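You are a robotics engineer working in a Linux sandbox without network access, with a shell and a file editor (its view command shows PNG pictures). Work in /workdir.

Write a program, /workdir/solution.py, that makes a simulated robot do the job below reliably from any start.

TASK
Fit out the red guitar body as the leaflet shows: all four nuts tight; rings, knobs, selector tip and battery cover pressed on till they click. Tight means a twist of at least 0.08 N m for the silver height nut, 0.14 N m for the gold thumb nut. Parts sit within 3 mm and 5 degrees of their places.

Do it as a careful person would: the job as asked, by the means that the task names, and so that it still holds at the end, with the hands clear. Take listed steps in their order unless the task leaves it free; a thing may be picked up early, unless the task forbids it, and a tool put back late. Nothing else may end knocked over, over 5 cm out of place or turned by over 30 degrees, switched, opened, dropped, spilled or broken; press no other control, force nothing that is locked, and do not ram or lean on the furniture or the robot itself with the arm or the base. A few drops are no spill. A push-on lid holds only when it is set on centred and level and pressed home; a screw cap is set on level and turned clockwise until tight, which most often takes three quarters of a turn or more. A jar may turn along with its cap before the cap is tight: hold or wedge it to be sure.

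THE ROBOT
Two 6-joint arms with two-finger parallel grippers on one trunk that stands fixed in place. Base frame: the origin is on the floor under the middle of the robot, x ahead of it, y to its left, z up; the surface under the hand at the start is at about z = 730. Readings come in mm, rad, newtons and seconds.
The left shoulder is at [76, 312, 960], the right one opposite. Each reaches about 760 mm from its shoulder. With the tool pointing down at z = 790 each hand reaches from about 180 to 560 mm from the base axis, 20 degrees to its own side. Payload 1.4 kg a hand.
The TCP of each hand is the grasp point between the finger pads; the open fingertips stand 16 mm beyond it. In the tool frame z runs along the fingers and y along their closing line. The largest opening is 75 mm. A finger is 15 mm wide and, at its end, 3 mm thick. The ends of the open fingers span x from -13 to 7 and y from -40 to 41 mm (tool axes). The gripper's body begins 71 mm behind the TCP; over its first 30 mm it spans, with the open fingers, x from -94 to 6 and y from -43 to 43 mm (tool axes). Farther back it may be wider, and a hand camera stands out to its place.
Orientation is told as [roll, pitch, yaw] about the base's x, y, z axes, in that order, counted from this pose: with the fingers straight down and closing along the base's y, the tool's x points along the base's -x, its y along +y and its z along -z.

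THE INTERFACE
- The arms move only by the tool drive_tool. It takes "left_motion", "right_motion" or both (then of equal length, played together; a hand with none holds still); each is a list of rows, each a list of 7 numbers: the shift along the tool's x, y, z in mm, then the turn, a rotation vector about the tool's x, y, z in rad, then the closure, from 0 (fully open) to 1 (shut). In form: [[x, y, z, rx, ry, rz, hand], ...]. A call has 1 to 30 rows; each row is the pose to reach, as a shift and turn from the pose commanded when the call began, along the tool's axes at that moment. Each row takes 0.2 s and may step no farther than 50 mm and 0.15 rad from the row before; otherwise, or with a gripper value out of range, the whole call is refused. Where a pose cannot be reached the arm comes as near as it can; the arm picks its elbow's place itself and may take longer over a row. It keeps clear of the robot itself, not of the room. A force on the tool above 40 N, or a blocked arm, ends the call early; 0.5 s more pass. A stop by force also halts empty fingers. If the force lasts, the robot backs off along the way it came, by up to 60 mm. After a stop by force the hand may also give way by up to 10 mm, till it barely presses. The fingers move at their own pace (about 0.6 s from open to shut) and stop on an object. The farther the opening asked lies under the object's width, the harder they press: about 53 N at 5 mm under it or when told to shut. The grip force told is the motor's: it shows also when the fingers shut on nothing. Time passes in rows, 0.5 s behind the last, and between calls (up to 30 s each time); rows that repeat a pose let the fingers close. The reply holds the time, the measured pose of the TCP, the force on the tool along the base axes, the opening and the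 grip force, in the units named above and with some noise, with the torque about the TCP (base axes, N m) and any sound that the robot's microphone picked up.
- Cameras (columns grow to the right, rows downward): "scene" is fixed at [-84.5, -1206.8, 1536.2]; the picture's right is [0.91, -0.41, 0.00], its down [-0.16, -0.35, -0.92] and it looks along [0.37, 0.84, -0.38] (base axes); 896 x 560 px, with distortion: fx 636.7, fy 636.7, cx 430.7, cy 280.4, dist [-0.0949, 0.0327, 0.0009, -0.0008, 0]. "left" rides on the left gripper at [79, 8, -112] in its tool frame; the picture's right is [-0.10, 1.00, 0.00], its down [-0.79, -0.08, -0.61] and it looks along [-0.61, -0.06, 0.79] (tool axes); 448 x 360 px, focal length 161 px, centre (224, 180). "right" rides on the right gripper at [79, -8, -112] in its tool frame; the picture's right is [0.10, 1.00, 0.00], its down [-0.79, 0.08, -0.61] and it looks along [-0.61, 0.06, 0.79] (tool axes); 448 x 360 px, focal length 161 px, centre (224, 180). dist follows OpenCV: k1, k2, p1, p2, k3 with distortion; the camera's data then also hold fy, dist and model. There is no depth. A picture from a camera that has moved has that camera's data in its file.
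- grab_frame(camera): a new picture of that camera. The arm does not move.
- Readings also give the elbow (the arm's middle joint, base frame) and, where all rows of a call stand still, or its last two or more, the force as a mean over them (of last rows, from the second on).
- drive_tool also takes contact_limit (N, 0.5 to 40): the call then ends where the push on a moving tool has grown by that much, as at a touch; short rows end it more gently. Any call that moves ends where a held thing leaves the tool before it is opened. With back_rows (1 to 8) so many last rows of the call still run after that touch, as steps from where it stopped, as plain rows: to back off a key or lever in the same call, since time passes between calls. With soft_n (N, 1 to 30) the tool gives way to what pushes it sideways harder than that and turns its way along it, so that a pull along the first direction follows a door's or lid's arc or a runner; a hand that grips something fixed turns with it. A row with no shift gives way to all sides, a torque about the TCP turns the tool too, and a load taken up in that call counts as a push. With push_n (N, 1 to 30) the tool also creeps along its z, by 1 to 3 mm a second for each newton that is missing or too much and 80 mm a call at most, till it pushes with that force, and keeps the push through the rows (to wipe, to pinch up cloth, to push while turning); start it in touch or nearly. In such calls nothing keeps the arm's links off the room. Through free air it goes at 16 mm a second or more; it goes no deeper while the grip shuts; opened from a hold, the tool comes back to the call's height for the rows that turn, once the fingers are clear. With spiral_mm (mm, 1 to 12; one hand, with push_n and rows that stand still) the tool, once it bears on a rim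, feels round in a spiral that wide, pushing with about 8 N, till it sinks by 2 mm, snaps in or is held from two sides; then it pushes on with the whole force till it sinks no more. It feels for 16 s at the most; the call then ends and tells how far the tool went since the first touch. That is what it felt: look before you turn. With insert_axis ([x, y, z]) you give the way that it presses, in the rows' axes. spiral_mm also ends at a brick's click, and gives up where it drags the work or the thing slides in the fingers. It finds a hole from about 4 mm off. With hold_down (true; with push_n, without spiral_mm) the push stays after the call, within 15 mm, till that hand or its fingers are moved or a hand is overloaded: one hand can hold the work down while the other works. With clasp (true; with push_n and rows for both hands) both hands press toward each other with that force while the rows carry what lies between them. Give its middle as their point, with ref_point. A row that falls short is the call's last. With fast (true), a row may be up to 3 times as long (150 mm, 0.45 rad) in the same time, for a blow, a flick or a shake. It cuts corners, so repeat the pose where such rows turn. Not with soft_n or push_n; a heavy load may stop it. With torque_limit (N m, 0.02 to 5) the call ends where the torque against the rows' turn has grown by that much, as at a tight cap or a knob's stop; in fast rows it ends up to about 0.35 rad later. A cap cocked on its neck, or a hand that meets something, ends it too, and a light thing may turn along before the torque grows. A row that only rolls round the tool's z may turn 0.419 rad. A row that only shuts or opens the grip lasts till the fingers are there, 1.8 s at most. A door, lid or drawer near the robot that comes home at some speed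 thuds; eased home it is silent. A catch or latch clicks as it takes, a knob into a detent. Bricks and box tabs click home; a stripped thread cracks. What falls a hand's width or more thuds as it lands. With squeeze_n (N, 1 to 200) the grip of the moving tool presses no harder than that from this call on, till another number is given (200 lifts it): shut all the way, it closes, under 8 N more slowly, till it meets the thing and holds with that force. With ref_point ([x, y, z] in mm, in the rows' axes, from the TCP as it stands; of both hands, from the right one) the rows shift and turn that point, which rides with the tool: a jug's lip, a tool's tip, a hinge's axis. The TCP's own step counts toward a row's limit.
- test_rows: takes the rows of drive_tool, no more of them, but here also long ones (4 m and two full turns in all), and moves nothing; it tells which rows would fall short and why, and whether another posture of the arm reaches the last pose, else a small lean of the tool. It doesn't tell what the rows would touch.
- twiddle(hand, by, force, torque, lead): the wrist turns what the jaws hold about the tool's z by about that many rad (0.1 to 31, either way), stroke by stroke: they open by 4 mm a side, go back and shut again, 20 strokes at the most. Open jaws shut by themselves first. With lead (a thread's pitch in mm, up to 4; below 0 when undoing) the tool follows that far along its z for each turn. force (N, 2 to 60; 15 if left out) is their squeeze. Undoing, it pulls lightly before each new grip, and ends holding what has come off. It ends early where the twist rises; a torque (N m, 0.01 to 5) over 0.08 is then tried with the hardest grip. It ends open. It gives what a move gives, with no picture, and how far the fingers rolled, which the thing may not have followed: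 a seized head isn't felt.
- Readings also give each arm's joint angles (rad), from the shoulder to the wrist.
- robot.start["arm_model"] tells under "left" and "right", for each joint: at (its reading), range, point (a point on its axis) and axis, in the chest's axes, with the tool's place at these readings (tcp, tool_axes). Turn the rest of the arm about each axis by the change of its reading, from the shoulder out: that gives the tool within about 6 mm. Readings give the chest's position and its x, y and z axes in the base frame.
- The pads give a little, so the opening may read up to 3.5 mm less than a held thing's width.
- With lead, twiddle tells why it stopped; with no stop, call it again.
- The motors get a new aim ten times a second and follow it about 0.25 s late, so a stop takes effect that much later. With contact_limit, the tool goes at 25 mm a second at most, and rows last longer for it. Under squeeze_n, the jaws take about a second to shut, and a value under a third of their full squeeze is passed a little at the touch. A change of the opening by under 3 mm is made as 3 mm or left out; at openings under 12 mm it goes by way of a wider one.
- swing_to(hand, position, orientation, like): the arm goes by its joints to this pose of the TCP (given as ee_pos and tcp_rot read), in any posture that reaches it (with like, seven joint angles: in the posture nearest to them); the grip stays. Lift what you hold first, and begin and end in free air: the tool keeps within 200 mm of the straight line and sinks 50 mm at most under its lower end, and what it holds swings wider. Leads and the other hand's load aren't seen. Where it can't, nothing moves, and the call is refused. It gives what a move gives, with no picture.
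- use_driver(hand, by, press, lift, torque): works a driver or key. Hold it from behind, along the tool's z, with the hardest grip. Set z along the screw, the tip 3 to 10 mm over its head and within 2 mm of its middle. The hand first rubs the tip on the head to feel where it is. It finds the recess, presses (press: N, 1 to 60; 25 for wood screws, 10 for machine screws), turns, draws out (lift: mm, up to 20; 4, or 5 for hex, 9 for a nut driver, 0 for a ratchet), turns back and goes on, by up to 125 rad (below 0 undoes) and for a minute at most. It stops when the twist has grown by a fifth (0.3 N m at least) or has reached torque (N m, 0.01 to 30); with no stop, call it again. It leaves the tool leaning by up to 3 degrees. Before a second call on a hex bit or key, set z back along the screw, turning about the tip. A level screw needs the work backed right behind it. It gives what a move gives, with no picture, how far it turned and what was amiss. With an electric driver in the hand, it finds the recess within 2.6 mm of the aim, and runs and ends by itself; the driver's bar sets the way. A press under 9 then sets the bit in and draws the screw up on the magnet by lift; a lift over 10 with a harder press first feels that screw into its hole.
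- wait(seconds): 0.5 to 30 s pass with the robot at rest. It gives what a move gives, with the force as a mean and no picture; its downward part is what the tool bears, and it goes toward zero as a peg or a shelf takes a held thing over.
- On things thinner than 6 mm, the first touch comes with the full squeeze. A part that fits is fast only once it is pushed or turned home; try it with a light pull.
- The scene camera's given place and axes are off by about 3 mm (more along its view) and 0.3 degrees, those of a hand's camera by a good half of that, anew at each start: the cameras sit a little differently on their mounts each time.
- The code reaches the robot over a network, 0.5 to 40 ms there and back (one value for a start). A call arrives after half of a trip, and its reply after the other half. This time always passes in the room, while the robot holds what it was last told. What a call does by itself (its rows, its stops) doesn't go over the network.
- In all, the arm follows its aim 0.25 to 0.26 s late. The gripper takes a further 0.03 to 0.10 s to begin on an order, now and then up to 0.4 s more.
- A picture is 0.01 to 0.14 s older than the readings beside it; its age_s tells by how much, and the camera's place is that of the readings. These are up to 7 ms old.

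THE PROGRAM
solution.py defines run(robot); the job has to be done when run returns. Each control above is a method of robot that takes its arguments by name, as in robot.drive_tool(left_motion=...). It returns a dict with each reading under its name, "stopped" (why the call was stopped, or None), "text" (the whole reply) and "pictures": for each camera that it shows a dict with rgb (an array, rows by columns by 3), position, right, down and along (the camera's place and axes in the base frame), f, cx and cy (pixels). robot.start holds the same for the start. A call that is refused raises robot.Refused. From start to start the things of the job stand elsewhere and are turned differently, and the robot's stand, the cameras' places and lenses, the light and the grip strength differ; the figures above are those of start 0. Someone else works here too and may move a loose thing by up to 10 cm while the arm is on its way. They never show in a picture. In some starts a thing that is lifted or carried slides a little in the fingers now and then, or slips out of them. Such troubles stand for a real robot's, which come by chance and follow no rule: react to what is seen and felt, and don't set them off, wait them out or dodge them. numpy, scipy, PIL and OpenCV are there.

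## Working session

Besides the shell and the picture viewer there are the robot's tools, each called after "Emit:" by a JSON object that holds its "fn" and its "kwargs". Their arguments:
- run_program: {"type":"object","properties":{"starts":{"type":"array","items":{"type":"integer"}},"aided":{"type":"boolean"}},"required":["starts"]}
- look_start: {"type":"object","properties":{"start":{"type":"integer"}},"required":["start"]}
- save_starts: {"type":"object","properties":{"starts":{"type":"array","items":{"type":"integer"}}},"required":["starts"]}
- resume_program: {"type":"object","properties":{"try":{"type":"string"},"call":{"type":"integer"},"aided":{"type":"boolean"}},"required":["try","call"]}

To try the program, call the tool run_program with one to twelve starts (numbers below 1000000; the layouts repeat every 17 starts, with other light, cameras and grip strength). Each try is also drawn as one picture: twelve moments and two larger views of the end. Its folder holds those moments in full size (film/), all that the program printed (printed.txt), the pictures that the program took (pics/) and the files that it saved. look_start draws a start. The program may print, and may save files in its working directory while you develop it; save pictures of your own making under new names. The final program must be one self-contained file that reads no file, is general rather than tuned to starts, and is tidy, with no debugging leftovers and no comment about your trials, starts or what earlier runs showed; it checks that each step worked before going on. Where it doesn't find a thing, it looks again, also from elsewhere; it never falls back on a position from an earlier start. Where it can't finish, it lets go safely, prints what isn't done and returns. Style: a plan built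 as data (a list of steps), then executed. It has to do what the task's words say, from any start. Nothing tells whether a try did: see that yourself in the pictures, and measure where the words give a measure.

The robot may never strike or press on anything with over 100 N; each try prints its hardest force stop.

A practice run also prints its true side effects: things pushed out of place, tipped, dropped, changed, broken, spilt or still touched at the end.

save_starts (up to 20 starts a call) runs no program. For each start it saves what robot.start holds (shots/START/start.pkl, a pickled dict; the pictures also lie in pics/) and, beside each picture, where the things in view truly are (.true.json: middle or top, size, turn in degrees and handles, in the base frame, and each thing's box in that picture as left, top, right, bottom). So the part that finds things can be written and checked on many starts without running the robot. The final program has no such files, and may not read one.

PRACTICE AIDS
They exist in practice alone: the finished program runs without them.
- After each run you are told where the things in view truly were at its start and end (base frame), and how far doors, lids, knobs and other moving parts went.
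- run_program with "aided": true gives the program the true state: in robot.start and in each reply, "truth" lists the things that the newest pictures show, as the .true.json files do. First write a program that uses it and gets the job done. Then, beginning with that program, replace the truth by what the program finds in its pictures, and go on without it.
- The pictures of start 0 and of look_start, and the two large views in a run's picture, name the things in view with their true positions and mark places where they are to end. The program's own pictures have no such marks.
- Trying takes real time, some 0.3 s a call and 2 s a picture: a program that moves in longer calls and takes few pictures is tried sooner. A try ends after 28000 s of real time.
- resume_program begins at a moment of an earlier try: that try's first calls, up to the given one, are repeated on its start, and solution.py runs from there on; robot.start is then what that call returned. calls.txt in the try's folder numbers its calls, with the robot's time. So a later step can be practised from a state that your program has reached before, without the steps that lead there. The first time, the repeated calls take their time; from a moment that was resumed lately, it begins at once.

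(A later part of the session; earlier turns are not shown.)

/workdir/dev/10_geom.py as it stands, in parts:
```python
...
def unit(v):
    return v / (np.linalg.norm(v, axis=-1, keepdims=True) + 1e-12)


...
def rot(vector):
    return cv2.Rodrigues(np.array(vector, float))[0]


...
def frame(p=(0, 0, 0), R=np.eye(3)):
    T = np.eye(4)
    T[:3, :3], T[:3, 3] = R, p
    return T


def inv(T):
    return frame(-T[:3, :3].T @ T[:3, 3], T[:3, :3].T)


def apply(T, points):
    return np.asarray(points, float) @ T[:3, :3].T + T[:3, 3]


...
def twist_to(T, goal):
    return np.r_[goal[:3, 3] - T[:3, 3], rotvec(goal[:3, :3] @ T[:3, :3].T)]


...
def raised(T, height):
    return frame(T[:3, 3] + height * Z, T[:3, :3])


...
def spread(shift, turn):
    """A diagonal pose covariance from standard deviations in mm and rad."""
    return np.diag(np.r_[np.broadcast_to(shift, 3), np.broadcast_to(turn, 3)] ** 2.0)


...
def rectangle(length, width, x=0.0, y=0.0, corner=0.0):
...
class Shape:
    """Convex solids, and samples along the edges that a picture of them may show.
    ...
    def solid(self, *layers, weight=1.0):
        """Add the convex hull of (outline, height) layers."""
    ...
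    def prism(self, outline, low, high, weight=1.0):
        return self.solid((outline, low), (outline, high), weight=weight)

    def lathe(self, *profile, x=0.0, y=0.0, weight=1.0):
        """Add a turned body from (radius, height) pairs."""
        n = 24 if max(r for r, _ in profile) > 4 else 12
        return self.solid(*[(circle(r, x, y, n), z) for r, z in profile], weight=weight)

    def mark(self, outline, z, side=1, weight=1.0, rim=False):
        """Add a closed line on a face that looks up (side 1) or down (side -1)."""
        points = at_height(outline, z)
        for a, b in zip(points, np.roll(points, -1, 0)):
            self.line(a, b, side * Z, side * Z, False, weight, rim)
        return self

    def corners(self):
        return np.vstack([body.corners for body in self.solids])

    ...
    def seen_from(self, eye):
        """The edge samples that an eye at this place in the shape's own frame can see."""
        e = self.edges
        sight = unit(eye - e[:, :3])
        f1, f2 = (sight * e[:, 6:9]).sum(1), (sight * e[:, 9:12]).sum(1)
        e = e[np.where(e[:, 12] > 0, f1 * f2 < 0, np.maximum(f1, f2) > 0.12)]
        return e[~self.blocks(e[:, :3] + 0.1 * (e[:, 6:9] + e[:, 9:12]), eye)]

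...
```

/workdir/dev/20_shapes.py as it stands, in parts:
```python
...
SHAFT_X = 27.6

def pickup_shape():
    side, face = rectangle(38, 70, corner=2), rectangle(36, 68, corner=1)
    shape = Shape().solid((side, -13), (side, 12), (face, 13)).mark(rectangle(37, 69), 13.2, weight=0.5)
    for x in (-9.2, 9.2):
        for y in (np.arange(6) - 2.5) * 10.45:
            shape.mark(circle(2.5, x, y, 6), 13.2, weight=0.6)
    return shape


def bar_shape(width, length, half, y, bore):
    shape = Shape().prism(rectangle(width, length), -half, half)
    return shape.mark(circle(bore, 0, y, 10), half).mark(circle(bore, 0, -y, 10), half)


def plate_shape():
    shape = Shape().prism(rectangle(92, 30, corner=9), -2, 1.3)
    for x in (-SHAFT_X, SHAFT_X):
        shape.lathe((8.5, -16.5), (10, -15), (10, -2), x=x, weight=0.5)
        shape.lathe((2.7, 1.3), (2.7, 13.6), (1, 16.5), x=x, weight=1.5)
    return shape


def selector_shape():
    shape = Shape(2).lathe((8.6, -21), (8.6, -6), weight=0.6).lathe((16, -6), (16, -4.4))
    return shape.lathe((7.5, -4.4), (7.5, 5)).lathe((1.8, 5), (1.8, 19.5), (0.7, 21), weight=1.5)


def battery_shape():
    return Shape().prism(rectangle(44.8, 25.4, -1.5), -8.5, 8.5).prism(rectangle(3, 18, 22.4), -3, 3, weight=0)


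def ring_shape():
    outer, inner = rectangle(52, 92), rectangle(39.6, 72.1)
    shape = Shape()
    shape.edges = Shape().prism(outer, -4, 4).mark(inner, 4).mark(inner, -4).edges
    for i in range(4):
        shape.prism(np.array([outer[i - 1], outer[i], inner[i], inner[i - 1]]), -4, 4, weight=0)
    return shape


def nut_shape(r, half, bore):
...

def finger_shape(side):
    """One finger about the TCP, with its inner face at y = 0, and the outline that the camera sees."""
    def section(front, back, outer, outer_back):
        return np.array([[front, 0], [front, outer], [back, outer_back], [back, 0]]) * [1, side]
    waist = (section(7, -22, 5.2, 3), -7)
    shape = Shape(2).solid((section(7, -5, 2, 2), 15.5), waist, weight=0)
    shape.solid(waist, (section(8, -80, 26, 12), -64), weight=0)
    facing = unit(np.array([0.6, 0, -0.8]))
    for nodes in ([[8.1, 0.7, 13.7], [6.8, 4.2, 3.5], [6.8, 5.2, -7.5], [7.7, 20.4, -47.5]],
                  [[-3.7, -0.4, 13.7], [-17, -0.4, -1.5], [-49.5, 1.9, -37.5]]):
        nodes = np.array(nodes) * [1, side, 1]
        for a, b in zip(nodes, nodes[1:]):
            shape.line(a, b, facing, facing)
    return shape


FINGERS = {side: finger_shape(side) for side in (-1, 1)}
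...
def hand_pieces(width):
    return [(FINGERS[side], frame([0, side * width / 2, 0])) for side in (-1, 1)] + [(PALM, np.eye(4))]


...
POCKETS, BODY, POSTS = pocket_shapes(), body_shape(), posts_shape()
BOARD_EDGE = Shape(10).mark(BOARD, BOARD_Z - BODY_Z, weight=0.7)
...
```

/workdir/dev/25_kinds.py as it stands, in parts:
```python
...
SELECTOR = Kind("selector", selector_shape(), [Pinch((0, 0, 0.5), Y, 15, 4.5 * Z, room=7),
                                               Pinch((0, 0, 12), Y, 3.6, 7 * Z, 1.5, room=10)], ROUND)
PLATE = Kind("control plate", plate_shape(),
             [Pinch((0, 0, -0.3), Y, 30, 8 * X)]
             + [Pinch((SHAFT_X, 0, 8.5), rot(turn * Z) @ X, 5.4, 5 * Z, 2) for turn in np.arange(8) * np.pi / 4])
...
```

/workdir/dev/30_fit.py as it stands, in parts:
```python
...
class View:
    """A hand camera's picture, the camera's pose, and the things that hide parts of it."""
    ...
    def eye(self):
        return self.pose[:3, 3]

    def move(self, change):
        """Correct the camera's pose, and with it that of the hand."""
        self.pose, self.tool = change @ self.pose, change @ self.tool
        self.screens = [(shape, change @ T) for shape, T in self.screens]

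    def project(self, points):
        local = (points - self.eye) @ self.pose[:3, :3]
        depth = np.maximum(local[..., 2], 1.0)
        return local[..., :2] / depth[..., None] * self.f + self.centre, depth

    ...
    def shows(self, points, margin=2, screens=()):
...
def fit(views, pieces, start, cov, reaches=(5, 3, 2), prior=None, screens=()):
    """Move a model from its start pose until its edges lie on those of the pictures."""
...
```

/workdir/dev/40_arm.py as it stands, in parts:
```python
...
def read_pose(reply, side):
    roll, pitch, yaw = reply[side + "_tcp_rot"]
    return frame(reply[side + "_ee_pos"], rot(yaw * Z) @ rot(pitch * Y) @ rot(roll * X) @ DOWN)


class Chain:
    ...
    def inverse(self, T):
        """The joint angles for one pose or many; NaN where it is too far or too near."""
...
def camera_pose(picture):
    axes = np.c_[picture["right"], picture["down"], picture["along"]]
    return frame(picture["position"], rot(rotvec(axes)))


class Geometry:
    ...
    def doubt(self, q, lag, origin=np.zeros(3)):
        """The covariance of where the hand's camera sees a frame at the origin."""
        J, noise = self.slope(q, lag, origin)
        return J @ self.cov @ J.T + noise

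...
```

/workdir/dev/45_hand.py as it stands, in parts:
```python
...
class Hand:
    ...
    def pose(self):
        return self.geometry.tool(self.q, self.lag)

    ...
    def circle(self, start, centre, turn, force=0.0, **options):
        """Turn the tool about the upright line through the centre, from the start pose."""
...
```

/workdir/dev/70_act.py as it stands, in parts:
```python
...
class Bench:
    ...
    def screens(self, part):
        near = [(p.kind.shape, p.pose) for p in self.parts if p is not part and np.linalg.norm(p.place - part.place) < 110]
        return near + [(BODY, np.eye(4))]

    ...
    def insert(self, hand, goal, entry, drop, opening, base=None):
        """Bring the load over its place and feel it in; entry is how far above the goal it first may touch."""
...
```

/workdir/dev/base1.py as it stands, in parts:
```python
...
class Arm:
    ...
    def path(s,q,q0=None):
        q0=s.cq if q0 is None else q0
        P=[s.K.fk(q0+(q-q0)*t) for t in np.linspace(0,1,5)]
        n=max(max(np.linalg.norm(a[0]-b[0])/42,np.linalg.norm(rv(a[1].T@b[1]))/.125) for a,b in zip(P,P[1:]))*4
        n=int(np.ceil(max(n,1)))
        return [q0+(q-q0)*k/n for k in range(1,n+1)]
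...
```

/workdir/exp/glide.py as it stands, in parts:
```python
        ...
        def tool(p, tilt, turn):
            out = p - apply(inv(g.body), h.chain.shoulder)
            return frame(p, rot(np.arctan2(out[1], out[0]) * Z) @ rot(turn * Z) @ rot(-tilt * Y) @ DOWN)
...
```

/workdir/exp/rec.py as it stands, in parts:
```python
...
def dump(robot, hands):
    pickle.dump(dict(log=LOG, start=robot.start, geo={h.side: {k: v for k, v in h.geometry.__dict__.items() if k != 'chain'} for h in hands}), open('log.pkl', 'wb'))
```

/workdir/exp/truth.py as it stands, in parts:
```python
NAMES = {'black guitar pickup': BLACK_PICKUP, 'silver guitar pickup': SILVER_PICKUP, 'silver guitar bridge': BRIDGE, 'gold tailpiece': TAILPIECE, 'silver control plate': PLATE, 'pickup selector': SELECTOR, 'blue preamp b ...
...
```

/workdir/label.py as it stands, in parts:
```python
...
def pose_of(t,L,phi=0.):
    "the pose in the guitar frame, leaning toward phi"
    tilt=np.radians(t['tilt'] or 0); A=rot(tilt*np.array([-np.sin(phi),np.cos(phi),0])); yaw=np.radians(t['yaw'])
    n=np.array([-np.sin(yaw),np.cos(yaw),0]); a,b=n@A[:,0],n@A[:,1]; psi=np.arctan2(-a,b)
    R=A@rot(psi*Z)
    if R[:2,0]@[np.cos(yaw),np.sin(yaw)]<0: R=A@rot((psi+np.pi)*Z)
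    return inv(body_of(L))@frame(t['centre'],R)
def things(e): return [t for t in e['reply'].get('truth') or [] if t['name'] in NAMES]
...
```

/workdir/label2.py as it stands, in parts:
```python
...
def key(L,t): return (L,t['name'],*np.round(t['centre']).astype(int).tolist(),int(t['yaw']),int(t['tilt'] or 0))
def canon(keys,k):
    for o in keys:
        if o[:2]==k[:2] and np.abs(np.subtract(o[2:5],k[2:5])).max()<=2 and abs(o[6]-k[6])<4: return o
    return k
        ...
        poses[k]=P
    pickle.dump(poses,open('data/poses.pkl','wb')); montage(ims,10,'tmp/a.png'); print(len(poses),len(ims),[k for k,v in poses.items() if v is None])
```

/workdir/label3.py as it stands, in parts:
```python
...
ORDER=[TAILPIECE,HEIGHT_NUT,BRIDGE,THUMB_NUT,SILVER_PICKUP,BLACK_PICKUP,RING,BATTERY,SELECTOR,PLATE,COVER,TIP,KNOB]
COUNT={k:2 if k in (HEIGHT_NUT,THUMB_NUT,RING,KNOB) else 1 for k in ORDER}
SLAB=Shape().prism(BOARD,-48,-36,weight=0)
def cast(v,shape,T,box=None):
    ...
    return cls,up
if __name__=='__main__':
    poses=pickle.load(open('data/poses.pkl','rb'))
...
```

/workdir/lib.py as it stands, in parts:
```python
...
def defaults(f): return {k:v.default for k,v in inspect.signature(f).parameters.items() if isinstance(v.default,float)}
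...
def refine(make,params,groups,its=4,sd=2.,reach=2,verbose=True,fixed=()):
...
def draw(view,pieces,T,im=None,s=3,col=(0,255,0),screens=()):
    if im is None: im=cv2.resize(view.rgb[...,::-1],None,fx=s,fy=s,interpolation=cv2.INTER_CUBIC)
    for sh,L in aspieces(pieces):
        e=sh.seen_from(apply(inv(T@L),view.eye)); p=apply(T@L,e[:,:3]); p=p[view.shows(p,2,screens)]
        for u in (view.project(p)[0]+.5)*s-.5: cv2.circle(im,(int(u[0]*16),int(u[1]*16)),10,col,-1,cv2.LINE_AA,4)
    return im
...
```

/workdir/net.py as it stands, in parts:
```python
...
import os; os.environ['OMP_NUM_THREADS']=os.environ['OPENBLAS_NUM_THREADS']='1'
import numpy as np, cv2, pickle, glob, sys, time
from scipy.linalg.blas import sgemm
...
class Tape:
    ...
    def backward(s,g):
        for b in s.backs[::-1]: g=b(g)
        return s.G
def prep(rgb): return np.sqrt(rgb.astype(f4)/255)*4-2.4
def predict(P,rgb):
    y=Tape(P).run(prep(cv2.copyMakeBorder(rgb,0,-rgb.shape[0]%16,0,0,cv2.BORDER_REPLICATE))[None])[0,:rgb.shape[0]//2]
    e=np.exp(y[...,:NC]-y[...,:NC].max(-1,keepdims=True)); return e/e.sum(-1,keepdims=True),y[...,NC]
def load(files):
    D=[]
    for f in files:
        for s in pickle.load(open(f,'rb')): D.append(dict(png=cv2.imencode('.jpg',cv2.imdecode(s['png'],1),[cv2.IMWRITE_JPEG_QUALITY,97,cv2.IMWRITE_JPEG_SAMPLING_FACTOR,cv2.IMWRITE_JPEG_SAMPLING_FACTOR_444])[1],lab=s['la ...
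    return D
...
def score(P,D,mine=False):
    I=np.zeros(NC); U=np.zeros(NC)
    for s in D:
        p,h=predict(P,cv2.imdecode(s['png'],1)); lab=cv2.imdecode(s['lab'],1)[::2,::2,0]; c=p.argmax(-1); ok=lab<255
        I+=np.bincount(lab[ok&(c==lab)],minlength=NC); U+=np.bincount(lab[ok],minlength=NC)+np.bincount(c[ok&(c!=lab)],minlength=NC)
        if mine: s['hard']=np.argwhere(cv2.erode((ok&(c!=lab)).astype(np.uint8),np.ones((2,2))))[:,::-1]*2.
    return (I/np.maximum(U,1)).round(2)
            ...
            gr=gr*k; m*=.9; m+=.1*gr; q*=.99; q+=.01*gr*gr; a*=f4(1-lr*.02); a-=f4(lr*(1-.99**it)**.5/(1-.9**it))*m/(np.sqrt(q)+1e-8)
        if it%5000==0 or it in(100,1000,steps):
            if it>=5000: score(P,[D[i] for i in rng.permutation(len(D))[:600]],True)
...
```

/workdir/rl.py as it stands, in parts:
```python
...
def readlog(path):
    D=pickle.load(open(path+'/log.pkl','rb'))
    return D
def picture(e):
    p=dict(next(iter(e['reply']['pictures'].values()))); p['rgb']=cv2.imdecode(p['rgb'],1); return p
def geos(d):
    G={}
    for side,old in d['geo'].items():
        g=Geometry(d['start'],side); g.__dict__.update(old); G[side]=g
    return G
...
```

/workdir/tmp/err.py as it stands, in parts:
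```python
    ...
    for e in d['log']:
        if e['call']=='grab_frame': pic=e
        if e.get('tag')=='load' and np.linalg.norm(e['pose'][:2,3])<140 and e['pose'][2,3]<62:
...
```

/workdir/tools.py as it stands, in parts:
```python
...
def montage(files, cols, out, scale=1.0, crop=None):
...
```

```bash
cd /workdir && cat > tmp/bias2.py <<'E'
import sys; sys.path.insert(0,'/workdir')
from label3 import *
import copy
K={k.name:k for k in ORDER}; S={k:[] for k in K}
for f in sorted(glob.glob('data/set_017*')):
    for s in pickle.load(open(f,'rb')):
        v=None
        for name,T in s['parts']:
            d=np.linalg.norm(T[:3,3]-s['camera'][:3,3])
            if d>210 or T[2,2]<.99 or len(S[name])>=40: continue
            if v is None: v=View(dict(rgb=cv2.imdecode(s['png'],1),f=s['f'],cx=s['cx'],cy=s['cy']),s['camera'],[(sh,s['tool']@l) for sh,l in hand_pieces(s['width'])])
            if v.shows(apply(T,K[name].corners),5).mean()<.9 or abs(v.project(T[:3,3])[0][0]-224)>110: continue
            S[name].append((v,T))
        if v is not None: v.rgb=None
for name,L in S.items():
    out=[]
    if not L: continue
    for ins in (0,.25,.5,.75,1.):
        sh=copy.copy(K[name].shape); e=sh.edges.copy(); n=e[:,6:9]+e[:,9:12]; real=(e[:,6:9]*e[:,9:12]).sum(1)<.9999
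        d=ins*n/(1+(e[:,6:9]*e[:,9:12]).sum(1,keepdims=True))*real[:,None]; e[:,:3]-=d; sh.edges=e
        sh.solids=[copy.copy(b) for b in sh.solids]
        for b in sh.solids: b.planes=b.planes+[0,0,0,ins]
        R=[]
        for v,T in L:
            r=fit([v],sh,T,spread(6,.01),(4,3,2),screens=[(BODY,np.eye(4))]); u=unit(T[:3,3]-v.eye); e=r.pose[:3,3]-T[:3,3]; R.append((e@u,r.score))
        R=np.array(R); m=np.median(R[:,0]); out.append('%5.1f+-%3.1f %.2f'%(m,1.48*np.median(abs(R[:,0]-m)),R[:,1].mean()))
    print('%-14s'%name,len(L),' | '.join(out),flush=True)
E
OMP_NUM_THREADS=1 python3 tmp/bias2.py; tail -n 2 tmp/net1.log
```

```text
tailpiece      12   1.1+-1.0 0.79 |  -1.1+-0.5 0.79 |  -3.3+-0.4 0.76 |  -5.3+-1.4 0.70 |  -7.4+-2.7 0.64
height nut     40   3.3+-3.1 0.77 |  -1.0+-2.7 0.77 |  -5.3+-2.5 0.77 |  -9.8+-3.0 0.76 | -13.6+-3.9 0.75
bridge         14   1.7+-1.2 0.69 |  -0.2+-0.8 0.67 |  -2.4+-1.3 0.65 |  -4.5+-1.6 0.61 |  -6.0+-4.7 0.58
thumb nut      40   2.1+-2.3 0.80 |  -2.1+-2.5 0.81 |  -6.9+-2.4 0.81 | -11.7+-2.1 0.81 | -16.1+-2.6 0.80
silver pickup  25   5.7+-2.3 0.67 |   4.3+-2.4 0.67 |   3.2+-2.6 0.66 |   2.1+-2.4 0.64 |   0.9+-1.8 0.63
black pickup   24   5.0+-1.5 0.83 |   3.5+-1.4 0.83 |   2.1+-1.6 0.82 |   0.7+-1.7 0.80 |  -0.7+-1.8 0.76
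ring           23   1.4+-0.5 0.76 |   0.1+-0.7 0.77 |  -1.1+-0.8 0.75 |  -1.9+-1.1 0.71 |  -3.1+-1.3 0.64
battery        12   4.6+-1.2 0.81 |   1.6+-1.1 0.82 |  -1.3+-1.0 0.82 |  -4.3+-0.7 0.82 |  -7.1+-0.6 0.80
selector       26   0.6+-1.4 0.70 |  -3.1+-1.4 0.71 |  -6.7+-1.5 0.71 |  -9.9+-1.8 0.64 | -13.4+-1.6 0.62
control plate  16  -1.6+-1.4 0.66 |  -3.6+-1.1 0.67 |  -5.4+-1.0 0.66 |  -7.3+-0.8 0.65 |  -8.9+-1.0 0.66
battery cover  12   3.0+-0.9 0.75 |   1.0+-1.1 0.75 |  -0.9+-1.2 0.75 |  -2.9+-1.2 0.77 |  -5.0+-1.4 0.77
knob           33   1.0+-1.8 0.82 |  -2.0+-2.1 0.83 |  -4.9+-2.0 0.82 |  -7.8+-2.3 0.81 | -10.7+-2.1 0.78
20000 1541s loss 0.2258 up 0.185 [0.99 0.71 0.34 0.56 0.55 0.69 0.79 0.65 0.61 0.33 0.5  0.24 0.48 0.57]
25000 1926s loss 0.1987 up 0.143 [0.98 0.79 0.32 0.54 0.63 0.69 0.82 0.7  0.69 0.43 0.6  0.14 0.54 0.57]
```

```bash
cd /workdir && for r in 48 49 50; do awk '/ t [0-9]+ call/{k=$1" "$2} /width/{print k, $1, "tilt",$5,$7,$(NF-2),"of",$NF}' runs/018_start$r/say.txt; done | sort | uniq | awk '{printf "%s; ", $0} END{print ""}' | cut -c1-2500
cat > tmp/dims.py <<'E'
import sys; sys.path.insert(0,'/workdir')
from label3 import *
def groups(name,n=14):
    G={}
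    for f in sorted(glob.glob('data/set_0*')):
        for s in pickle.load(open(f,'rb')):
            for nm,T in s['parts']:
                if nm!=name or np.linalg.norm(T[:3,3]-s['camera'][:3,3])>230: continue
                v=View(dict(rgb=cv2.imdecode(s['png'],1),f=s['f'],cx=s['cx'],cy=s['cy']),s['camera'],[(sh,s['tool']@l) for sh,l in hand_pieces(s['width'])])
                if v.shows(T[None,:3,3],25)[0]: G.setdefault((f,*T[:3,3].round()),dict(views=[],pose=T,prior=T,cov=spread([2,2,.7],[.01,.01,.03]),screens=[(BODY,np.eye(4))]))['views'].append(v)
    return sorted(G.values(),key=lambda g:-len(g['views']))[:n]
def show(gs,shape,r=26,n=12):
    ims=[]
    for g in gs:
        v=min(g['views'],key=lambda v:np.linalg.norm(v.eye-g['pose'][:3,3])); k=r*161/v.project(g['pose'][:3,3])[1]
        ims+=[cut(cv2.resize(v.rgb[...,::-1],None,fx=6,fy=6,interpolation=cv2.INTER_CUBIC),v,g['pose'][:3,3],k,6,200),cut(draw(v,shape,g['pose'],s=6),v,g['pose'][:3,3],k,6,200)]
    return ims[:n]
if __name__=='__main__':
    def pk(w=38.,l=70.,low=-13.,top=12.,b=1.,px=9.2,py=10.45,pz=13.2):
        shape=Shape().solid((rectangle(w,l,corner=2),low),(rectangle(w,l,corner=2),top-b),(rectangle(w-2*b,l-2*b,corner=1),top))
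        for x in (-px,px):
            for y in (np.arange(6)-2.5)*py: shape.mark(circle(2.5,x,y,6),pz,weight=.6)
        return shape.mark(rectangle(w-b,l-b),top+.1,weight=.5)
    ims=[]
    for name in ('silver pickup','black pickup'):
        gs=groups(name,9); P=refine(pk,defaults(pk),gs,fixed=('b',)); ims+=show(gs,pk(**P),45,6)
    gs=groups('selector',9); ims+=show(gs,SELECTOR.shape,28)
    gs=groups('control plate',3); ims+=show(gs,PLATE.shape,52,6)
    montage(ims,6,'tmp/a.png')
E
OMP_NUM_THREADS=1 python3 tmp/dims.py
```

```text
battery cover left tilt 0.52 True 30.6 of 33; battery cover right tilt 0.32 False 10.5 of 11.2; battery cover right tilt 0.51 True 30.8 of 33; battery cover right tilt 0.65 True 30.7 of 33; battery t left tilt 0.55 True 46.9 of 48; battery t right tilt 0.02 False 25.2 of 26; battery t right tilt 0.56 True 46.7 of 48; black pickup left tilt 0.64 True 37.4 of 38; black pickup left tilt 0.65 True 37.4 of 38; black pickup left tilt 0.77 True 37.5 of 38; control plate right tilt 0.04 True 29.3 of 30; control plate right tilt 0.05 True 29.4 of 30; control plate right tilt 0.27 True 10.5 of 5.4; knob t left tilt 0.01 True 19.7 of 21; knob t right tilt 0.01 True 18.9 of 21; knob t right tilt 0.01 True 19.2 of 21; knob t right tilt 0.02 True 19.0 of 21; knob t right tilt 0.26 True 19.0 of 21; ring t left tilt 0.00 False 51.0 of 52; ring t left tilt 0.01 False 51.0 of 52; ring t left tilt 0.01 False 8.8 of 10; ring t left tilt 0.02 False 4.9 of 6.2; ring t left tilt 0.27 True 50.8 of 52; ring t left tilt 0.39 False 0.0 of 10; ring t left tilt 0.40 True 50.8 of 52; ring t right tilt 0.00 False 51.0 of 52; ring t right tilt 0.00 True 0.0 of 52; ring t right tilt 0.01 False 51.0 of 52; ring t right tilt 0.26 True 50.7 of 52; selector t right tilt 0.01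 True 23.8 of 15; selector t right tilt 0.02 True 24.1 of 15; selector t right tilt 0.23 True 14.3 of 15; selector tip right tilt 0.72 True 11.3 of 12; selector tip right tilt 0.92 True 10.9 of 12; silver pickup left tilt 0.27 True 37.4 of 38; silver pickup left tilt 0.39 True 37.4 of 38; silver pickup left tilt 0.39 True 37.5 of 38; 
score 0.620 w=36.6, l=68.5, low=-12.0, top=12.5, px=9.0, py=10.2, pz=13.7 | last step 0.16
score 0.828 w=37.4, l=69.3, low=-10.5, top=12.6, px=9.0, py=10.2, pz=13.7 | last step 0.02
```

View /workdir/tmp/a.png

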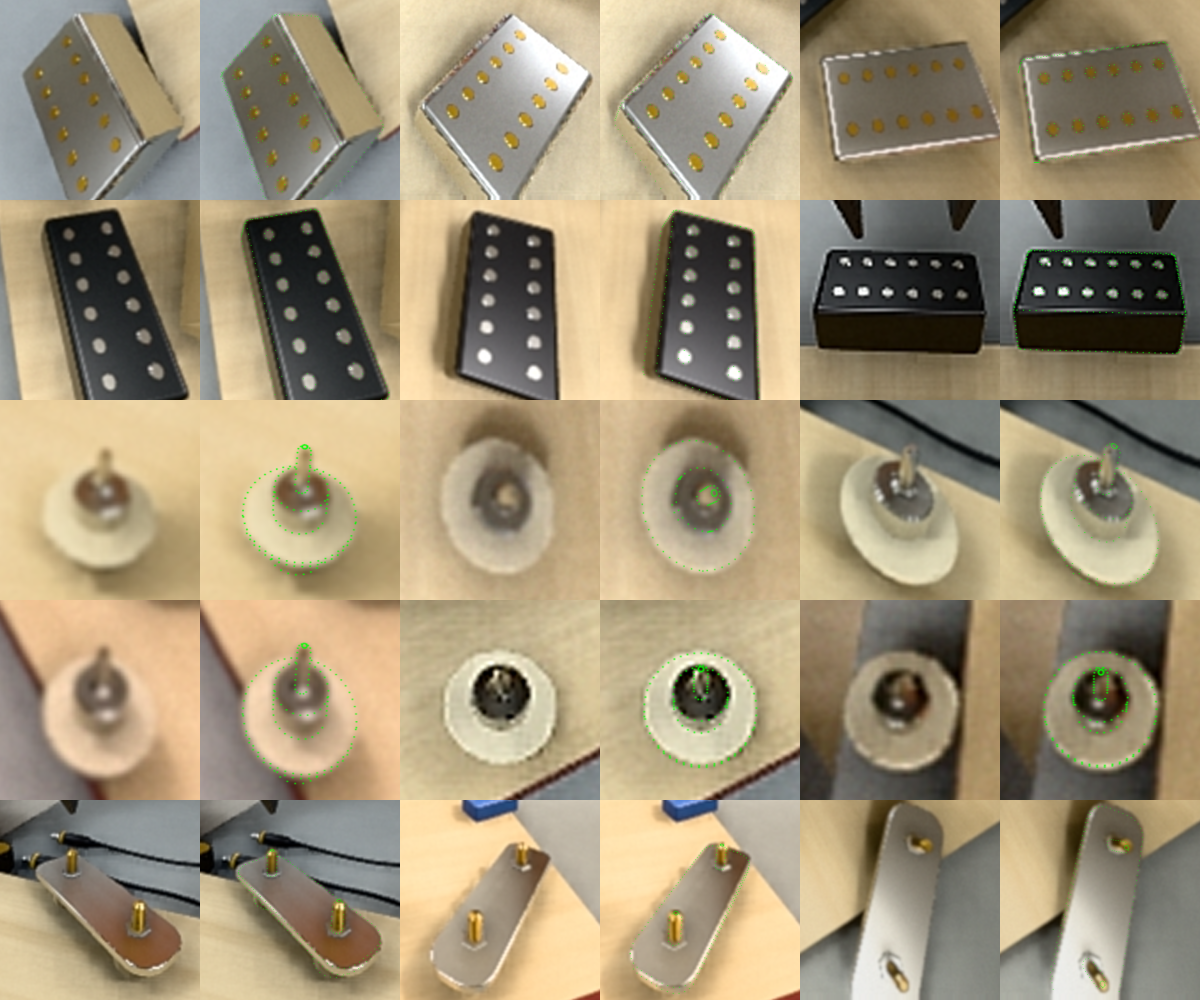

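```bash
cd /workdir
python3 - <<'E'
import re
p='dev/10_geom.py'; s=open(p).read()
s=s.replace('''    def corners(self):
''','''    def rounded(self, inset):
        """Draw the edges in a little, as they show on a body whose edges are rounded."""
        n1, n2 = self.edges[:, 6:9], self.edges[:, 9:12]
        alike = (n1 * n2).sum(1, keepdims=True)
        self.edges[:, :3] -= inset * (n1 + n2) / (1 + alike) * (alike < 0.9999)
        return self

    def corners(self):
''').replace("+ 0.1 * (e[:, 6:9] + e[:, 9:12]), eye)]","+ 0.5 * (e[:, 6:9] + e[:, 9:12]), eye)]")
open(p,'w').write(s)
p='dev/20_shapes.py'; s=open(p).read()
a=s.index('def pickup_shape'); b=s.index('def finger_shape')
s=s[:a]+'''def pickup_shape():
    side = rectangle(37.3, 69.1, corner=2)
    shape = Shape().solid((side, -11), (side, 11.6), (rectangle(35.3, 67.1, corner=1), 12.6))
    shape.prism(rectangle(34, 66), -13, -11, weight=0).mark(rectangle(36.3, 68.1), 12.7, weight=0.5)
    for x in (-9, 9):
        for y in (np.arange(6) - 2.5) * 10.2:
            shape.mark(circle(2.5, x, y, 6), 13.6, weight=0.6)
    return shape


def bar_shape(width, length, half, y, bore):
    shape = Shape().prism(rectangle(width, length), -half, half)
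    return shape.mark(circle(bore, 0, y, 10), half).mark(circle(bore, 0, -y, 10), half).rounded(0.15)


def plate_shape():
    shape = Shape().prism(rectangle(92, 30, corner=9), -2, 1.3)
    for x in (-SHAFT_X, SHAFT_X):
        shape.lathe((8.5, -16.5), (10, -15), (10, -2), x=x, weight=0.5).lathe((5.3, 1.3), (5.3, 3), x=x, weight=0)
        shape.lathe((2.7, 1.3), (2.7, 13.6), (1, 16.5), x=x, weight=1.5)
    return shape.rounded(-0.1)


def selector_shape():
    shape = Shape(2).lathe((8.6, -21), (8.6, -6), weight=0.6).lathe((16, -6), (16, -4.4))
    return shape.lathe((7.5, -4.4), (7.5, 5)).lathe((1.8, 5), (1.8, 19.5), (0.7, 21), weight=1.5)


def battery_shape():
    shape = Shape().prism(rectangle(44.8, 25.4, -1.5), -8.5, 8.5)
    return shape.prism(rectangle(3, 18, 22.4), -3, 3, weight=0).rounded(0.35)


def ring_shape():
    outer, inner = rectangle(52, 92), rectangle(39.6, 72.1)
    shape = Shape()
    shape.edges = Shape().prism(outer, -4, 4).mark(inner, 4).mark(inner, -4).rounded(0.25).edges
    for i in range(4):
        shape.prism(np.array([outer[i - 1], outer[i], inner[i], inner[i - 1]]), -4, 4, weight=0)
    return shape


def nut_shape(r, half, bore):
    shape = Shape(2).lathe((r, -half), (r, half))
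    return shape.mark(circle(bore, n=10), half).mark(circle(bore, n=10), -half, -1).rounded(0.15)


def knob_shape():
    shape = Shape(2).lathe((10.7, -8.5), (10.2, 5.5), (8.8, 8.5))
    return shape.mark(circle(8.4), 8.5, weight=1.5).mark(circle(3.2, n=10), -8.5, -1, weight=0.3).rounded(0.05)


def tip_shape():
    dome = [(5.8 * np.cos(t), 5.4 + 4.1 * np.sin(t)) for t in (0, 0.45, 0.9, 1.35)]
    return Shape(1.5).lathe((6, -9.5), *dome).mark(circle(2.1, n=10), -9.5, -1)


def cover_shape():
    shape = Shape().prism(rectangle(66, 58, corner=2.7), -4, -0.9)
    return shape.prism(rectangle(33, 11.2), -0.9, 9, weight=0.4).prism(rectangle(56, 48), -9, -4, weight=0).rounded(0.3)


'''+s[b:]
open(p,'w').write(s)
E
cat > tmp/off.py <<'E'
import sys; sys.path.insert(0,'/workdir')
from label3 import *
R=[]
for run in sorted(glob.glob('runs/017*')):
    L=int(run.split('start')[1])%17; d=readlog(run); G=geos(d); S=[]; seen={}
    for e in d['log']:
        if e['call']=='grab_frame':
            pic=e
            for t in things(e):
                if not t['tilt']: seen[(t['name'],*t['centre'])]=t
        if e.get('tag') in('cal','survey','part'):
            g=G[e['side']]; T=g.tool(e['q'],e['lag']); S.append((e['side'],View(picture(pic),T@g.mount,[(sh,T@l) for sh,l in hand_pieces(e['width'])]),{(t['name'],*t['centre']) for t in things(pic)}))
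    for k,t in seen.items():
        P=pose_of(t,L); kind=NAMES[k[0]]
        for side in G:
            vs=[v for s,v,ks in S if s==side and k in ks and np.linalg.norm(v.eye-P[:3,3])<300 and v.shows(P[None,:3,3],20)[0]]
            if len(vs)<3: continue
            r=fit(vs,kind.shape,P,spread(5,[.01,.01,.03]),(5,4,3,2),screens=[(BODY,np.eye(4))])
            if r.score>.5: R.append([*P[:3,3],*(r.pose-P)[:3,3],ORDER.index(kind),L])
R=np.array(R); print(len(R),np.median(R[:,3:6],0),R[:,3:6].std(0))
for nm,m in (('near',abs(R[:,0])<250),('left',R[:,0]<-250),('right',R[:,0]>250)): print(nm,m.sum(),np.median(R[m,3:6],0),R[m,3:6].std(0))
print([(k.name,np.median(R[R[:,6]==i,5]).round(1).item()) for i,k in enumerate(ORDER) if (R[:,6]==i).any()])
for L in np.unique(R[:,7]): print(int(L),np.median(R[R[:,7]==L,3:6],0),end='; ')
E
OMP_NUM_THREADS=1 python3 tmp/off.py; tail -n 2 tmp/net1.log
```

```text
163 [1.35 0.91 0.11] [0.47 0.62 0.99]
near 68 [1.48 0.85 0.42] [0.46 0.61 0.94]
left 63 [ 1.27  0.92 -0.26] [0.33 0.49 0.54]
right 32 [1.39 0.89 0.6 ] [0.62 0.82 1.33]
[('tailpiece', 0.3), ('height nut', -0.1), ('bridge', -0.2), ('thumb nut', -0.0), ('silver pickup', -0.5), ('black pickup', -0.5), ('ring', 0.1), ('battery', -0.2), ('selector', 1.0), ('control plate', 0.4), ('battery cover', -0.3), ('knob', 1.6)]
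2 [1.55 0.86 0.11]; 3 [ 0.9   0.77 -0.2 ]; 4 [1.47 1.03 0.33]; 8 [ 1.45  0.98 -0.06]; 9 [1.52 0.87 0.22]; 10 [1.3  0.96 0.16]; 11 [1.36 0.95 0.33]; 12 [1.45 0.96 0.02]; 13 [ 1.35  0.88 -0.5 ]; 14 [1.23 0.76 0.59]; 15 [1.34 0.83 0.2 ]; 16 [0.99 0.83 0.22]; 20000 1541s loss 0.2258 up 0.185 [0.99 0.71 0.34 0.56 0.55 0.69 0.79 0.65 0.61 0.33 0.5  0.24 0.48 0.57]
25000 1926s loss 0.1987 up 0.143 [0.98 0.79 0.32 0.54 0.63 0.69 0.82 0.7  0.69 0.43 0.6  0.14 0.54 0.57]
```

```bash
cd /workdir; ps aux | grep net.py | head -3 | cut -c1-200; tail -n 2 tmp/net1.log; cat > tmp/dims2.py <<'E'
from dims import *
def kn(r0=10.7,r1=10.2,z0=-8.5,z1=5.5,r2=8.8,z2=8.5,r3=8.4):
    return Shape(2).lathe((r0,z0),(r1,z1),(r2,z2)).mark(circle(r3),z2,weight=1.5)
def se(rw=16.,z0=-6.,z1=-4.4,rn=7.5,zn=5.,rl=1.8,zl=19.5):
    return Shape(2).lathe((8.6,-21),(8.6,-6),weight=.6).lathe((rw,z0),(rw,z1)).lathe((rn,-4.4),(rn,zn)).lathe((rl,5),(rl,zl),(.7,zl+1.5),weight=1.5)
def tp(r=6.,z0=-9.5,r1=5.8,z1=5.4,h=4.1):
    return Shape(1.5).lathe((r,z0),*[(r1*np.cos(t),z1+h*np.sin(t)) for t in (0,.45,.9,1.35)]).mark(circle(2.1,n=10),z0,-1)
ims=[]
for name,f,r in (('knob',kn,18),('selector',se,28),('selector tip',tp,16)):
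    gs=groups(name,16)
    for g in gs:
        g['pose']=g['prior']=frame([.7,.5,0])@g['pose']; g['cov']=spread([2,2,.25],[.01,.01,.03] if 'tip' not in name else .1)
    P=refine(f,defaults(f),gs); ims+=show(gs,f(**P),r,6)
montage(ims,6,'tmp/a.png')
E
cd tmp && OMP_NUM_THREADS=1 python3 -c "
import os,sys; sys.path.insert(0,'/workdir/tmp'); os.chdir('/workdir'); exec(open('tmp/dims2.py').read())"
```

```text
agent     4625  0.0  0.0   4320  2660 ?        S    19:04   0:00 grep net.py
25000 1926s loss 0.1987 up 0.143 [0.98 0.79 0.32 0.54 0.63 0.69 0.82 0.7  0.69 0.43 0.6  0.14 0.54 0.57]
30000 2304s loss 0.1861 up 0.177 [0.99 0.67 0.43 0.59 0.47 0.71 0.69 0.72 0.62 0.47 0.51 0.26 0.45 0.57]
score 0.782 r0=10.6, r1=10.0, z0=-7.4, z1=5.8, r2=8.6, z2=8.9, r3=8.5 | last step 0.02
score 0.673 rw=16.1, z0=-5.4, z1=-5.4, rn=7.6, zn=4.3, rl=1.7, zl=18.1 | last step 0.14
score 0.798 r=6.0, z0=-9.7, r1=5.9, z1=4.9, h=4.6 | last step 0.05
```

View /workdir/tmp/a.png

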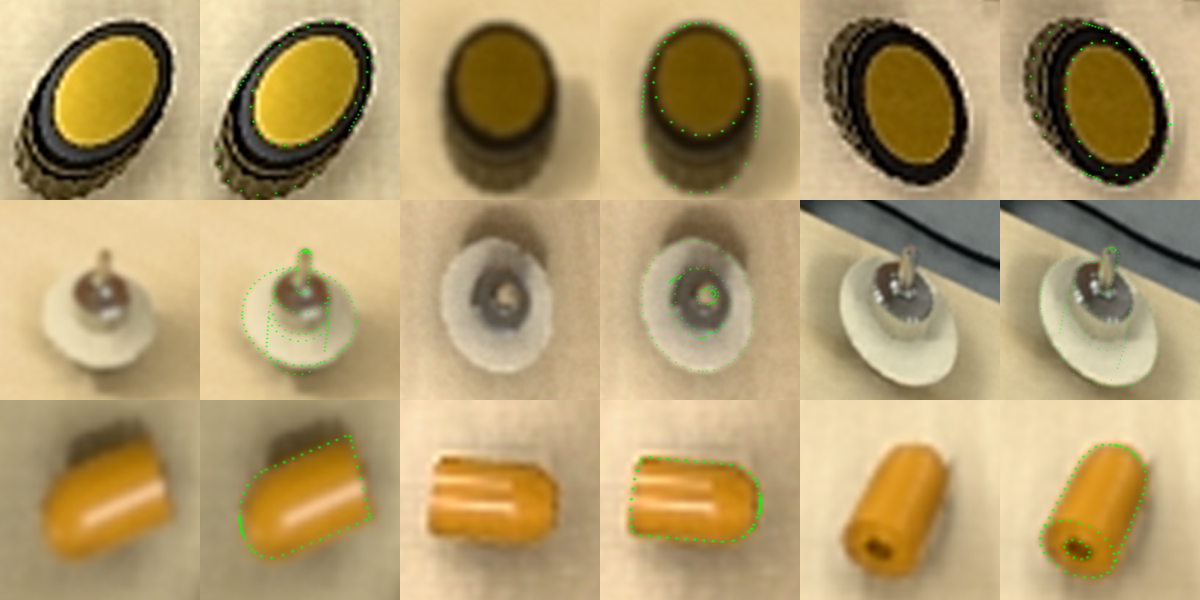

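```bash
cd /workdir && cp data/net1.pkl data/net1_30k.pkl && kill 3906; python3 - <<'E'
p='dev/20_shapes.py'; s=open(p).read()
s=s.replace("shape = Shape(2).lathe((10.7, -8.5), (10.2, 5.5), (8.8, 8.5))\n    return shape.mark(circle(8.4), 8.5, weight=1.5).mark(circle(3.2, n=10), -8.5, -1, weight=0.3).rounded(0.05)",
"shape = Shape(2).lathe((10.6, -7.9), (10, 5.3), (8.6, 8.4)).lathe((10, -8.5), (10, -7.9), weight=0)\n    return shape.mark(circle(8.5), 8.5, weight=1.5).mark(circle(3.2, n=10), -8.5, -1, weight=0.3)")
s=s.replace(".lathe((16, -6), (16, -4.4))\n    return shape.lathe((7.5, -4.4), (7.5, 5)).lathe((1.8, 5), (1.8, 19.5), (0.7, 21), weight=1.5)",".lathe((16, -6), (16, -5))\n    return shape.lathe((7.5, -5), (7.5, 4.5)).lathe((1.8, 4.5), (1.8, 18.5), (0.7, 20.5), weight=1.5)")
s=s.replace("(5.8 * np.cos(t), 5.4 + 4.1 * np.sin(t))","(5.9 * np.cos(t), 5 + 4.6 * np.sin(t))")
open(p,'w').write(s)
E
cat > tmp/vnet.py <<'E'
import sys; sys.path.insert(0,'/workdir')
from net import *
from tools import montage
P=pickle.load(open(sys.argv[1],'rb')); D=load(sys.argv[2:]); rng=np.random.default_rng(1)
COL=np.array([(0,0,0),(0,200,255),(255,255,0),(255,150,150),(0,120,255),(200,200,200),(255,0,255),(150,255,255),(255,0,0),(0,255,0),(120,160,0),(0,0,255),(0,80,160),(160,0,120)],f4)
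ims=[]
for i in rng.choice(len(D),6,replace=False):
    im=cv2.imdecode(D[i]['png'],1); p,h=predict(P,im); lab=cv2.imdecode(D[i]['lab'],1)[...,0]
    o=cv2.resize((p@COL).astype(np.uint8),(448,360),interpolation=cv2.INTER_NEAREST)
    e=cv2.morphologyEx(((lab>0)&(lab<255)).astype(np.uint8),cv2.MORPH_GRADIENT,np.ones((2,2)))>0; o[e]=255
    ims+=[im[::-1,::-1,::-1],o[::-1,::-1]]
montage(ims,4,'tmp/a.png',.75)
E
python3 tmp/vnet.py data/net1_30k.pkl data/set_017_start31.pkl data/set_017_start29.pkl; free -m | head -2
```

```text
               total        used        free      shared  buff/cache   available
Mem:            3984         402        2869          13         944        3582
```

View /workdir/tmp/a.png

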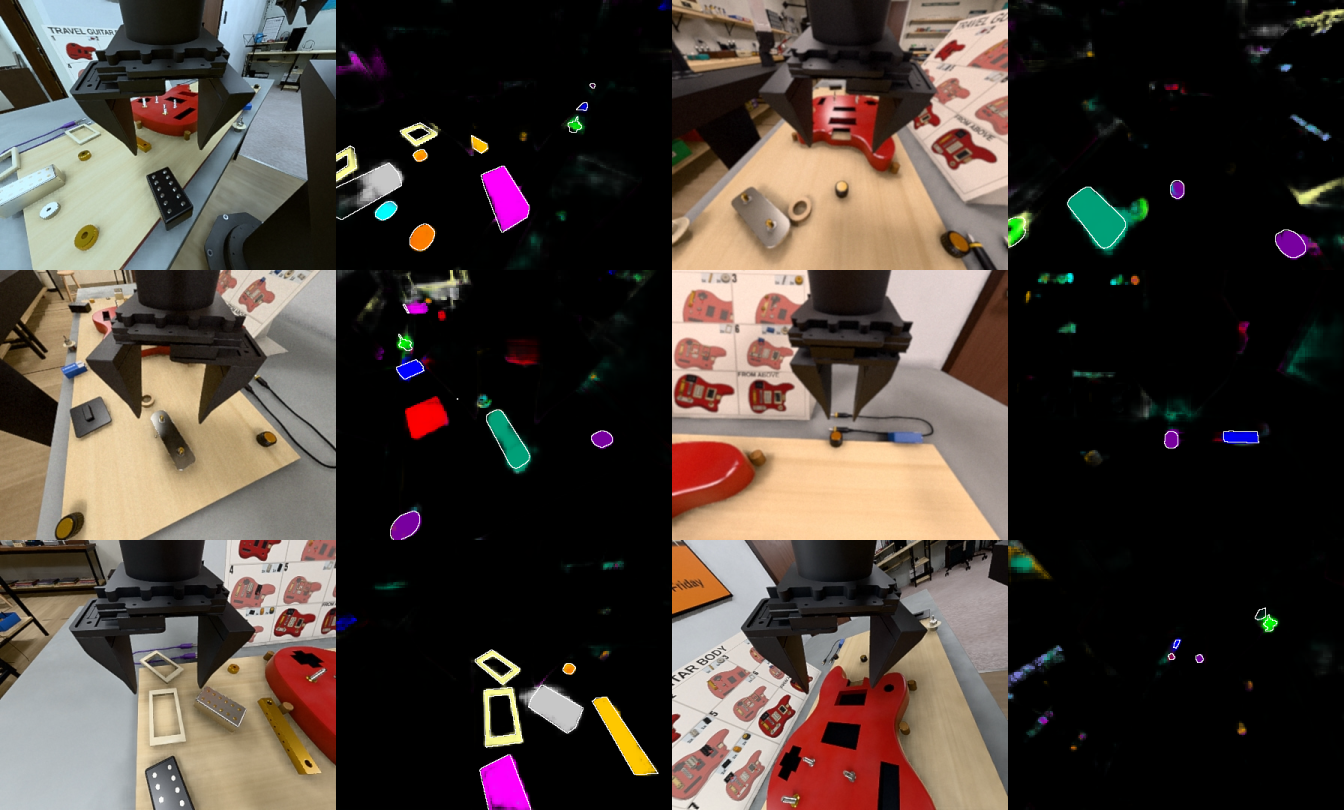

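```bash
cd /workdir && cat > label4.py <<'E'
"per-pixel labels for every picture of logged aided runs: label4.py RUN... -> data/set_RUN.pkl"
from label3 import *
SHIFT=frame([1.35,.9,0]); POSES=pickle.load(open('/workdir/data/poses.pkl','rb'))
for k in POSES:
    if k[0]==7 and 'knob' in k[1] and k[6]>80: POSES[k]=POSES[k]@frame(R=rot(np.pi*X))
def true_pose(t,L):
    "pose in the est. frame, and whether the lean's direction is known"
    T=SHIFT@pose_of(t,L); k=canon(POSES,key(L,t))
    if (t['tilt'] or 0)<4 or t['tilt']>176: return T,True
    if POSES.get(k) is not None: return frame(T[:3,3],POSES[k][:3,:3]),True
    return T,False
HOLES=np.zeros((300,400),np.uint8)
for sh in POCKETS.values(): cv2.fillPoly(HOLES,[(sh.edges[:,:2]+[200,150]).round().astype(np.int32)],1)
def render(v,parts,unsure):
    cls=np.zeros(v.size[::-1],np.uint8); up=cls.copy(); depth=np.full(cls.shape,np.inf)
    for kind,T in parts:
        c=cast(v,kind.shape,T)
        if c is None: continue
        box,d,p=c
        for sh,S in [*v.screens[:2],(BODY,np.eye(4)),(SLAB,np.eye(4))]:
            _,e,hit=cast(v,sh,S,box)
            if sh is BODY: e=np.where(HOLES[np.clip(hit[...,1]+150,0,299).astype(int),np.clip(hit[...,0]+200,0,399).astype(int)]>0,np.inf,e)
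            d=np.where(e<d-(0 if sh in FINGERS.values() else 1.5),np.inf,d)
        m=d<depth[box]; depth[box][m]=d[m]; cls[box][m]=ORDER.index(kind)+1
        cls[box][m&(cast(v,*v.screens[2],box)[1]<d)]=255
        z=abs(p[...,2])/kind.top if kind.two_sided else (p[...,2]-kind.bottom)/(kind.top-kind.bottom)
        up[box][m]=(np.clip(z,0,1)*255)[m]
    for kind,T in unsure:
        uv,d=v.project(T[:3,3]); r=np.linalg.norm(kind.corners,axis=1).max()*v.f/d*(1+.5*np.linalg.norm(uv-v.centre)/v.f)
        if d>15 and r<300 and abs(uv).max()<2000: cls[(cv2.circle(np.zeros_like(cls),tuple(uv.astype(int).tolist()),int(r+2),1,-1)>0)&(cls==0)]=255
    return cls,up
def label(run,every=1):
    L=int(run.split('start')[1])%17; d=readlog(run); G=geos(d); out=[]; kept=[]; last={}; width={}; low=0
    pics=[e for e in d['log'] if e['call']=='grab_frame']
    for e in pics[::-1]:
        for name in NAMES:
            ts=[t for t in things(e) if t['name']==name]
            last[name]=(ts+[t for t in last.get(name,[]) if all(np.linalg.norm(np.subtract(t['centre'],u['centre']))>8 for u in ts)])[:COUNT[NAMES[name]]]
    for e in d['log']:
        for side in G:
            if 'reply' in e and side+'_width' in e['reply']: width[side]=e['reply'][side+'_width']
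        if e['call']!='grab_frame' or e['args']['camera'] not in G: continue
        side=e['args']['camera']; g=G[side]; pic=picture(e); parts=[]; unsure=[]
        given=inv(read_pose(d['start'],side))@camera_pose(d['start']['pictures'][side]); q=g.chain.inverse(camera_pose(pic)@inv(given)); T=g.tool(q)
        for name,kind in NAMES.items():
            ts=[t for t in things(e) if t['name']==name]
            last[name]=(ts+[t for t in last[name] if all(np.linalg.norm(np.subtract(t['centre'],u['centre']))>8 for u in ts)])[:COUNT[kind]]
            for i,t in enumerate(last[name]):
                P,known=true_pose(t,L)
                (parts if known and i<len(ts) else unsure).append((kind,P))
        if any(np.linalg.norm(twist_to(T,K)*[1,1,1,80,80,80])<14 for K in kept[-4:]): continue
        v=View(pic,T@g.mount,[(sh,T@l) for sh,l in hand_pieces(width.get(side,75))]); v.tool=T; own=list(v.screens)
        model=[(s,np.eye(4)) for s in (*POCKETS.values(),BOARD_EDGE)]+[(k.shape,P) for k,P in parts if P[2,3]<-15 and P[2,2]>.998]
        v.screens+=[(k.shape,P) for k,P in parts+unsure if P[2,3]>=-15]
        r=fit([v],model,np.eye(4),g.doubt(q,0)+spread(1,.002),(5,3,2)); v.screens=own
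        if r.score<.42: low+=1; continue
        v.move(inv(r.pose)); kept.append(T)
        for i,(kind,P) in enumerate(parts):
            if np.linalg.norm(P[:3,3]-v.eye)<220:
                f=fit([v],kind.shape,P,spread(.5,[.02,.02,.01]),(3,2),screens=[(BODY,np.eye(4))]+[(k.shape,Q) for k,Q in parts if Q is not P and np.linalg.norm(Q[:3,3]-P[:3,3])<60])
                if f.score>.5: parts[i]=(kind,f.pose)
        cls,up=render(v,parts,unsure)
        uv=[v.project(P[:3,3])[0] for kind,P in parts if v.shows(P[None,:3,3],-3)[0]]
        out.append(dict(png=e['reply']['pictures'][side]['rgb'],lab=cv2.imencode('.png',np.dstack([cls,up,up*0]))[1],spots=np.array(uv).reshape(-1,2),parts=[(k.name,P) for k,P in parts],camera=v.pose,tool=v.tool,width=width.get(side,75),f=pic['f'],cx=pic['cx'],cy=pic['cy'],n=e['n']))
    pickle.dump(out[::every],open('data/set_'+run.split('/')[-1]+'.pkl','wb')); print(run[5:],len(out),'low',low,end='; ',flush=True)
if __name__=='__main__':
    for run in sys.argv[1:]: label(run,int(os.environ.get('EVERY',1)))
E
export OMP_NUM_THREADS=1 OPENBLAS_NUM_THREADS=1; time (python3 label4.py runs/017* 2>&1 | tail -n 5 | cut -c1-700 & python3 label4.py runs/018* runs/010* runs/009_start0 2>&1 | tail -n 5 | cut -c1-700; wait)
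```

```text
017_start19 60 low 0; 017_start20 58 low 0; 017_start21 58 low 0; 017_start25 64 low 0; 017_start26 60 low 0; 017_start27 58 low 0; 017_start28 63 low 0; 017_start29 60 low 0; 017_start30 63 low 0; 017_start31 60 low 0; 017_start32 60 low 0; 017_start33 58 low 0; 
018_start43 47 low 0; 018_start46 93 low 0; 018_start48 68 low 0; 018_start49 82 low 0; 018_start50 61 low 0; 010_start1 46 low 0; 010_start10 13 low 0; 010_start2 49 low 0; 010_start3 13 low 0; 010_start5 57 low 1; 010_start6 44 low 0; 010_start7 56 low 0; 010_start8 13 low 0; 009_start0 62 low 0; 
real	0m51.957s
user	1m38.910s
sys	0m0.661s
```

```bash
cd /workdir && python3 - <<'E'
p='net.py'; s=open(p).read()
s=s.replace("        for b in s.backs[::-1]: g=b(g)\n        return s.G","        for b in s.backs[::-1]: g=b(g)\n        s.backs=None; return s.G")
s=s.replace("    y=Tape(P).run(prep(cv2.copyMakeBorder(rgb,0,-rgb.shape[0]%16,0,0,cv2.BORDER_REPLICATE))[None])[0,:rgb.shape[0]//2]\n","    T=Tape(P); y=T.run(prep(cv2.copyMakeBorder(rgb,0,-rgb.shape[0]%16,0,0,cv2.BORDER_REPLICATE))[None])[0,:rgb.shape[0]//2]; T.backs=None\n")
s=s.replace("        if it%5000==0 or","        if it%50==0: gc.collect()\n        if it%5000==0 or").replace("glob, sys, time","glob, sys, time, gc")
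s=s.replace("        I+=np.bincount","        gc.collect(0)\n        I+=np.bincount")
open(p,'w').write(s)
E
LR=2e-3 nohup python3 net.py data/net2.pkl 80000 data/net1_30k.pkl start29,start31 > tmp/net2.log 2>&1 &
cd /workdir; python3 tmp/vnet.py data/net1_30k.pkl data/set_018_start49.pkl data/set_018_start46.pkl; sleep 45; ps aux | grep net.py | head -1 | cut -c1-70; cat tmp/net2.log
```

```text
100 8s loss 0.0976 up 0.149 [0.99 0.67 0.43 0.57 0.53 0.8  0.75 0.73 0.62 0.47 0.64 0.1  0.54 0.62]
```

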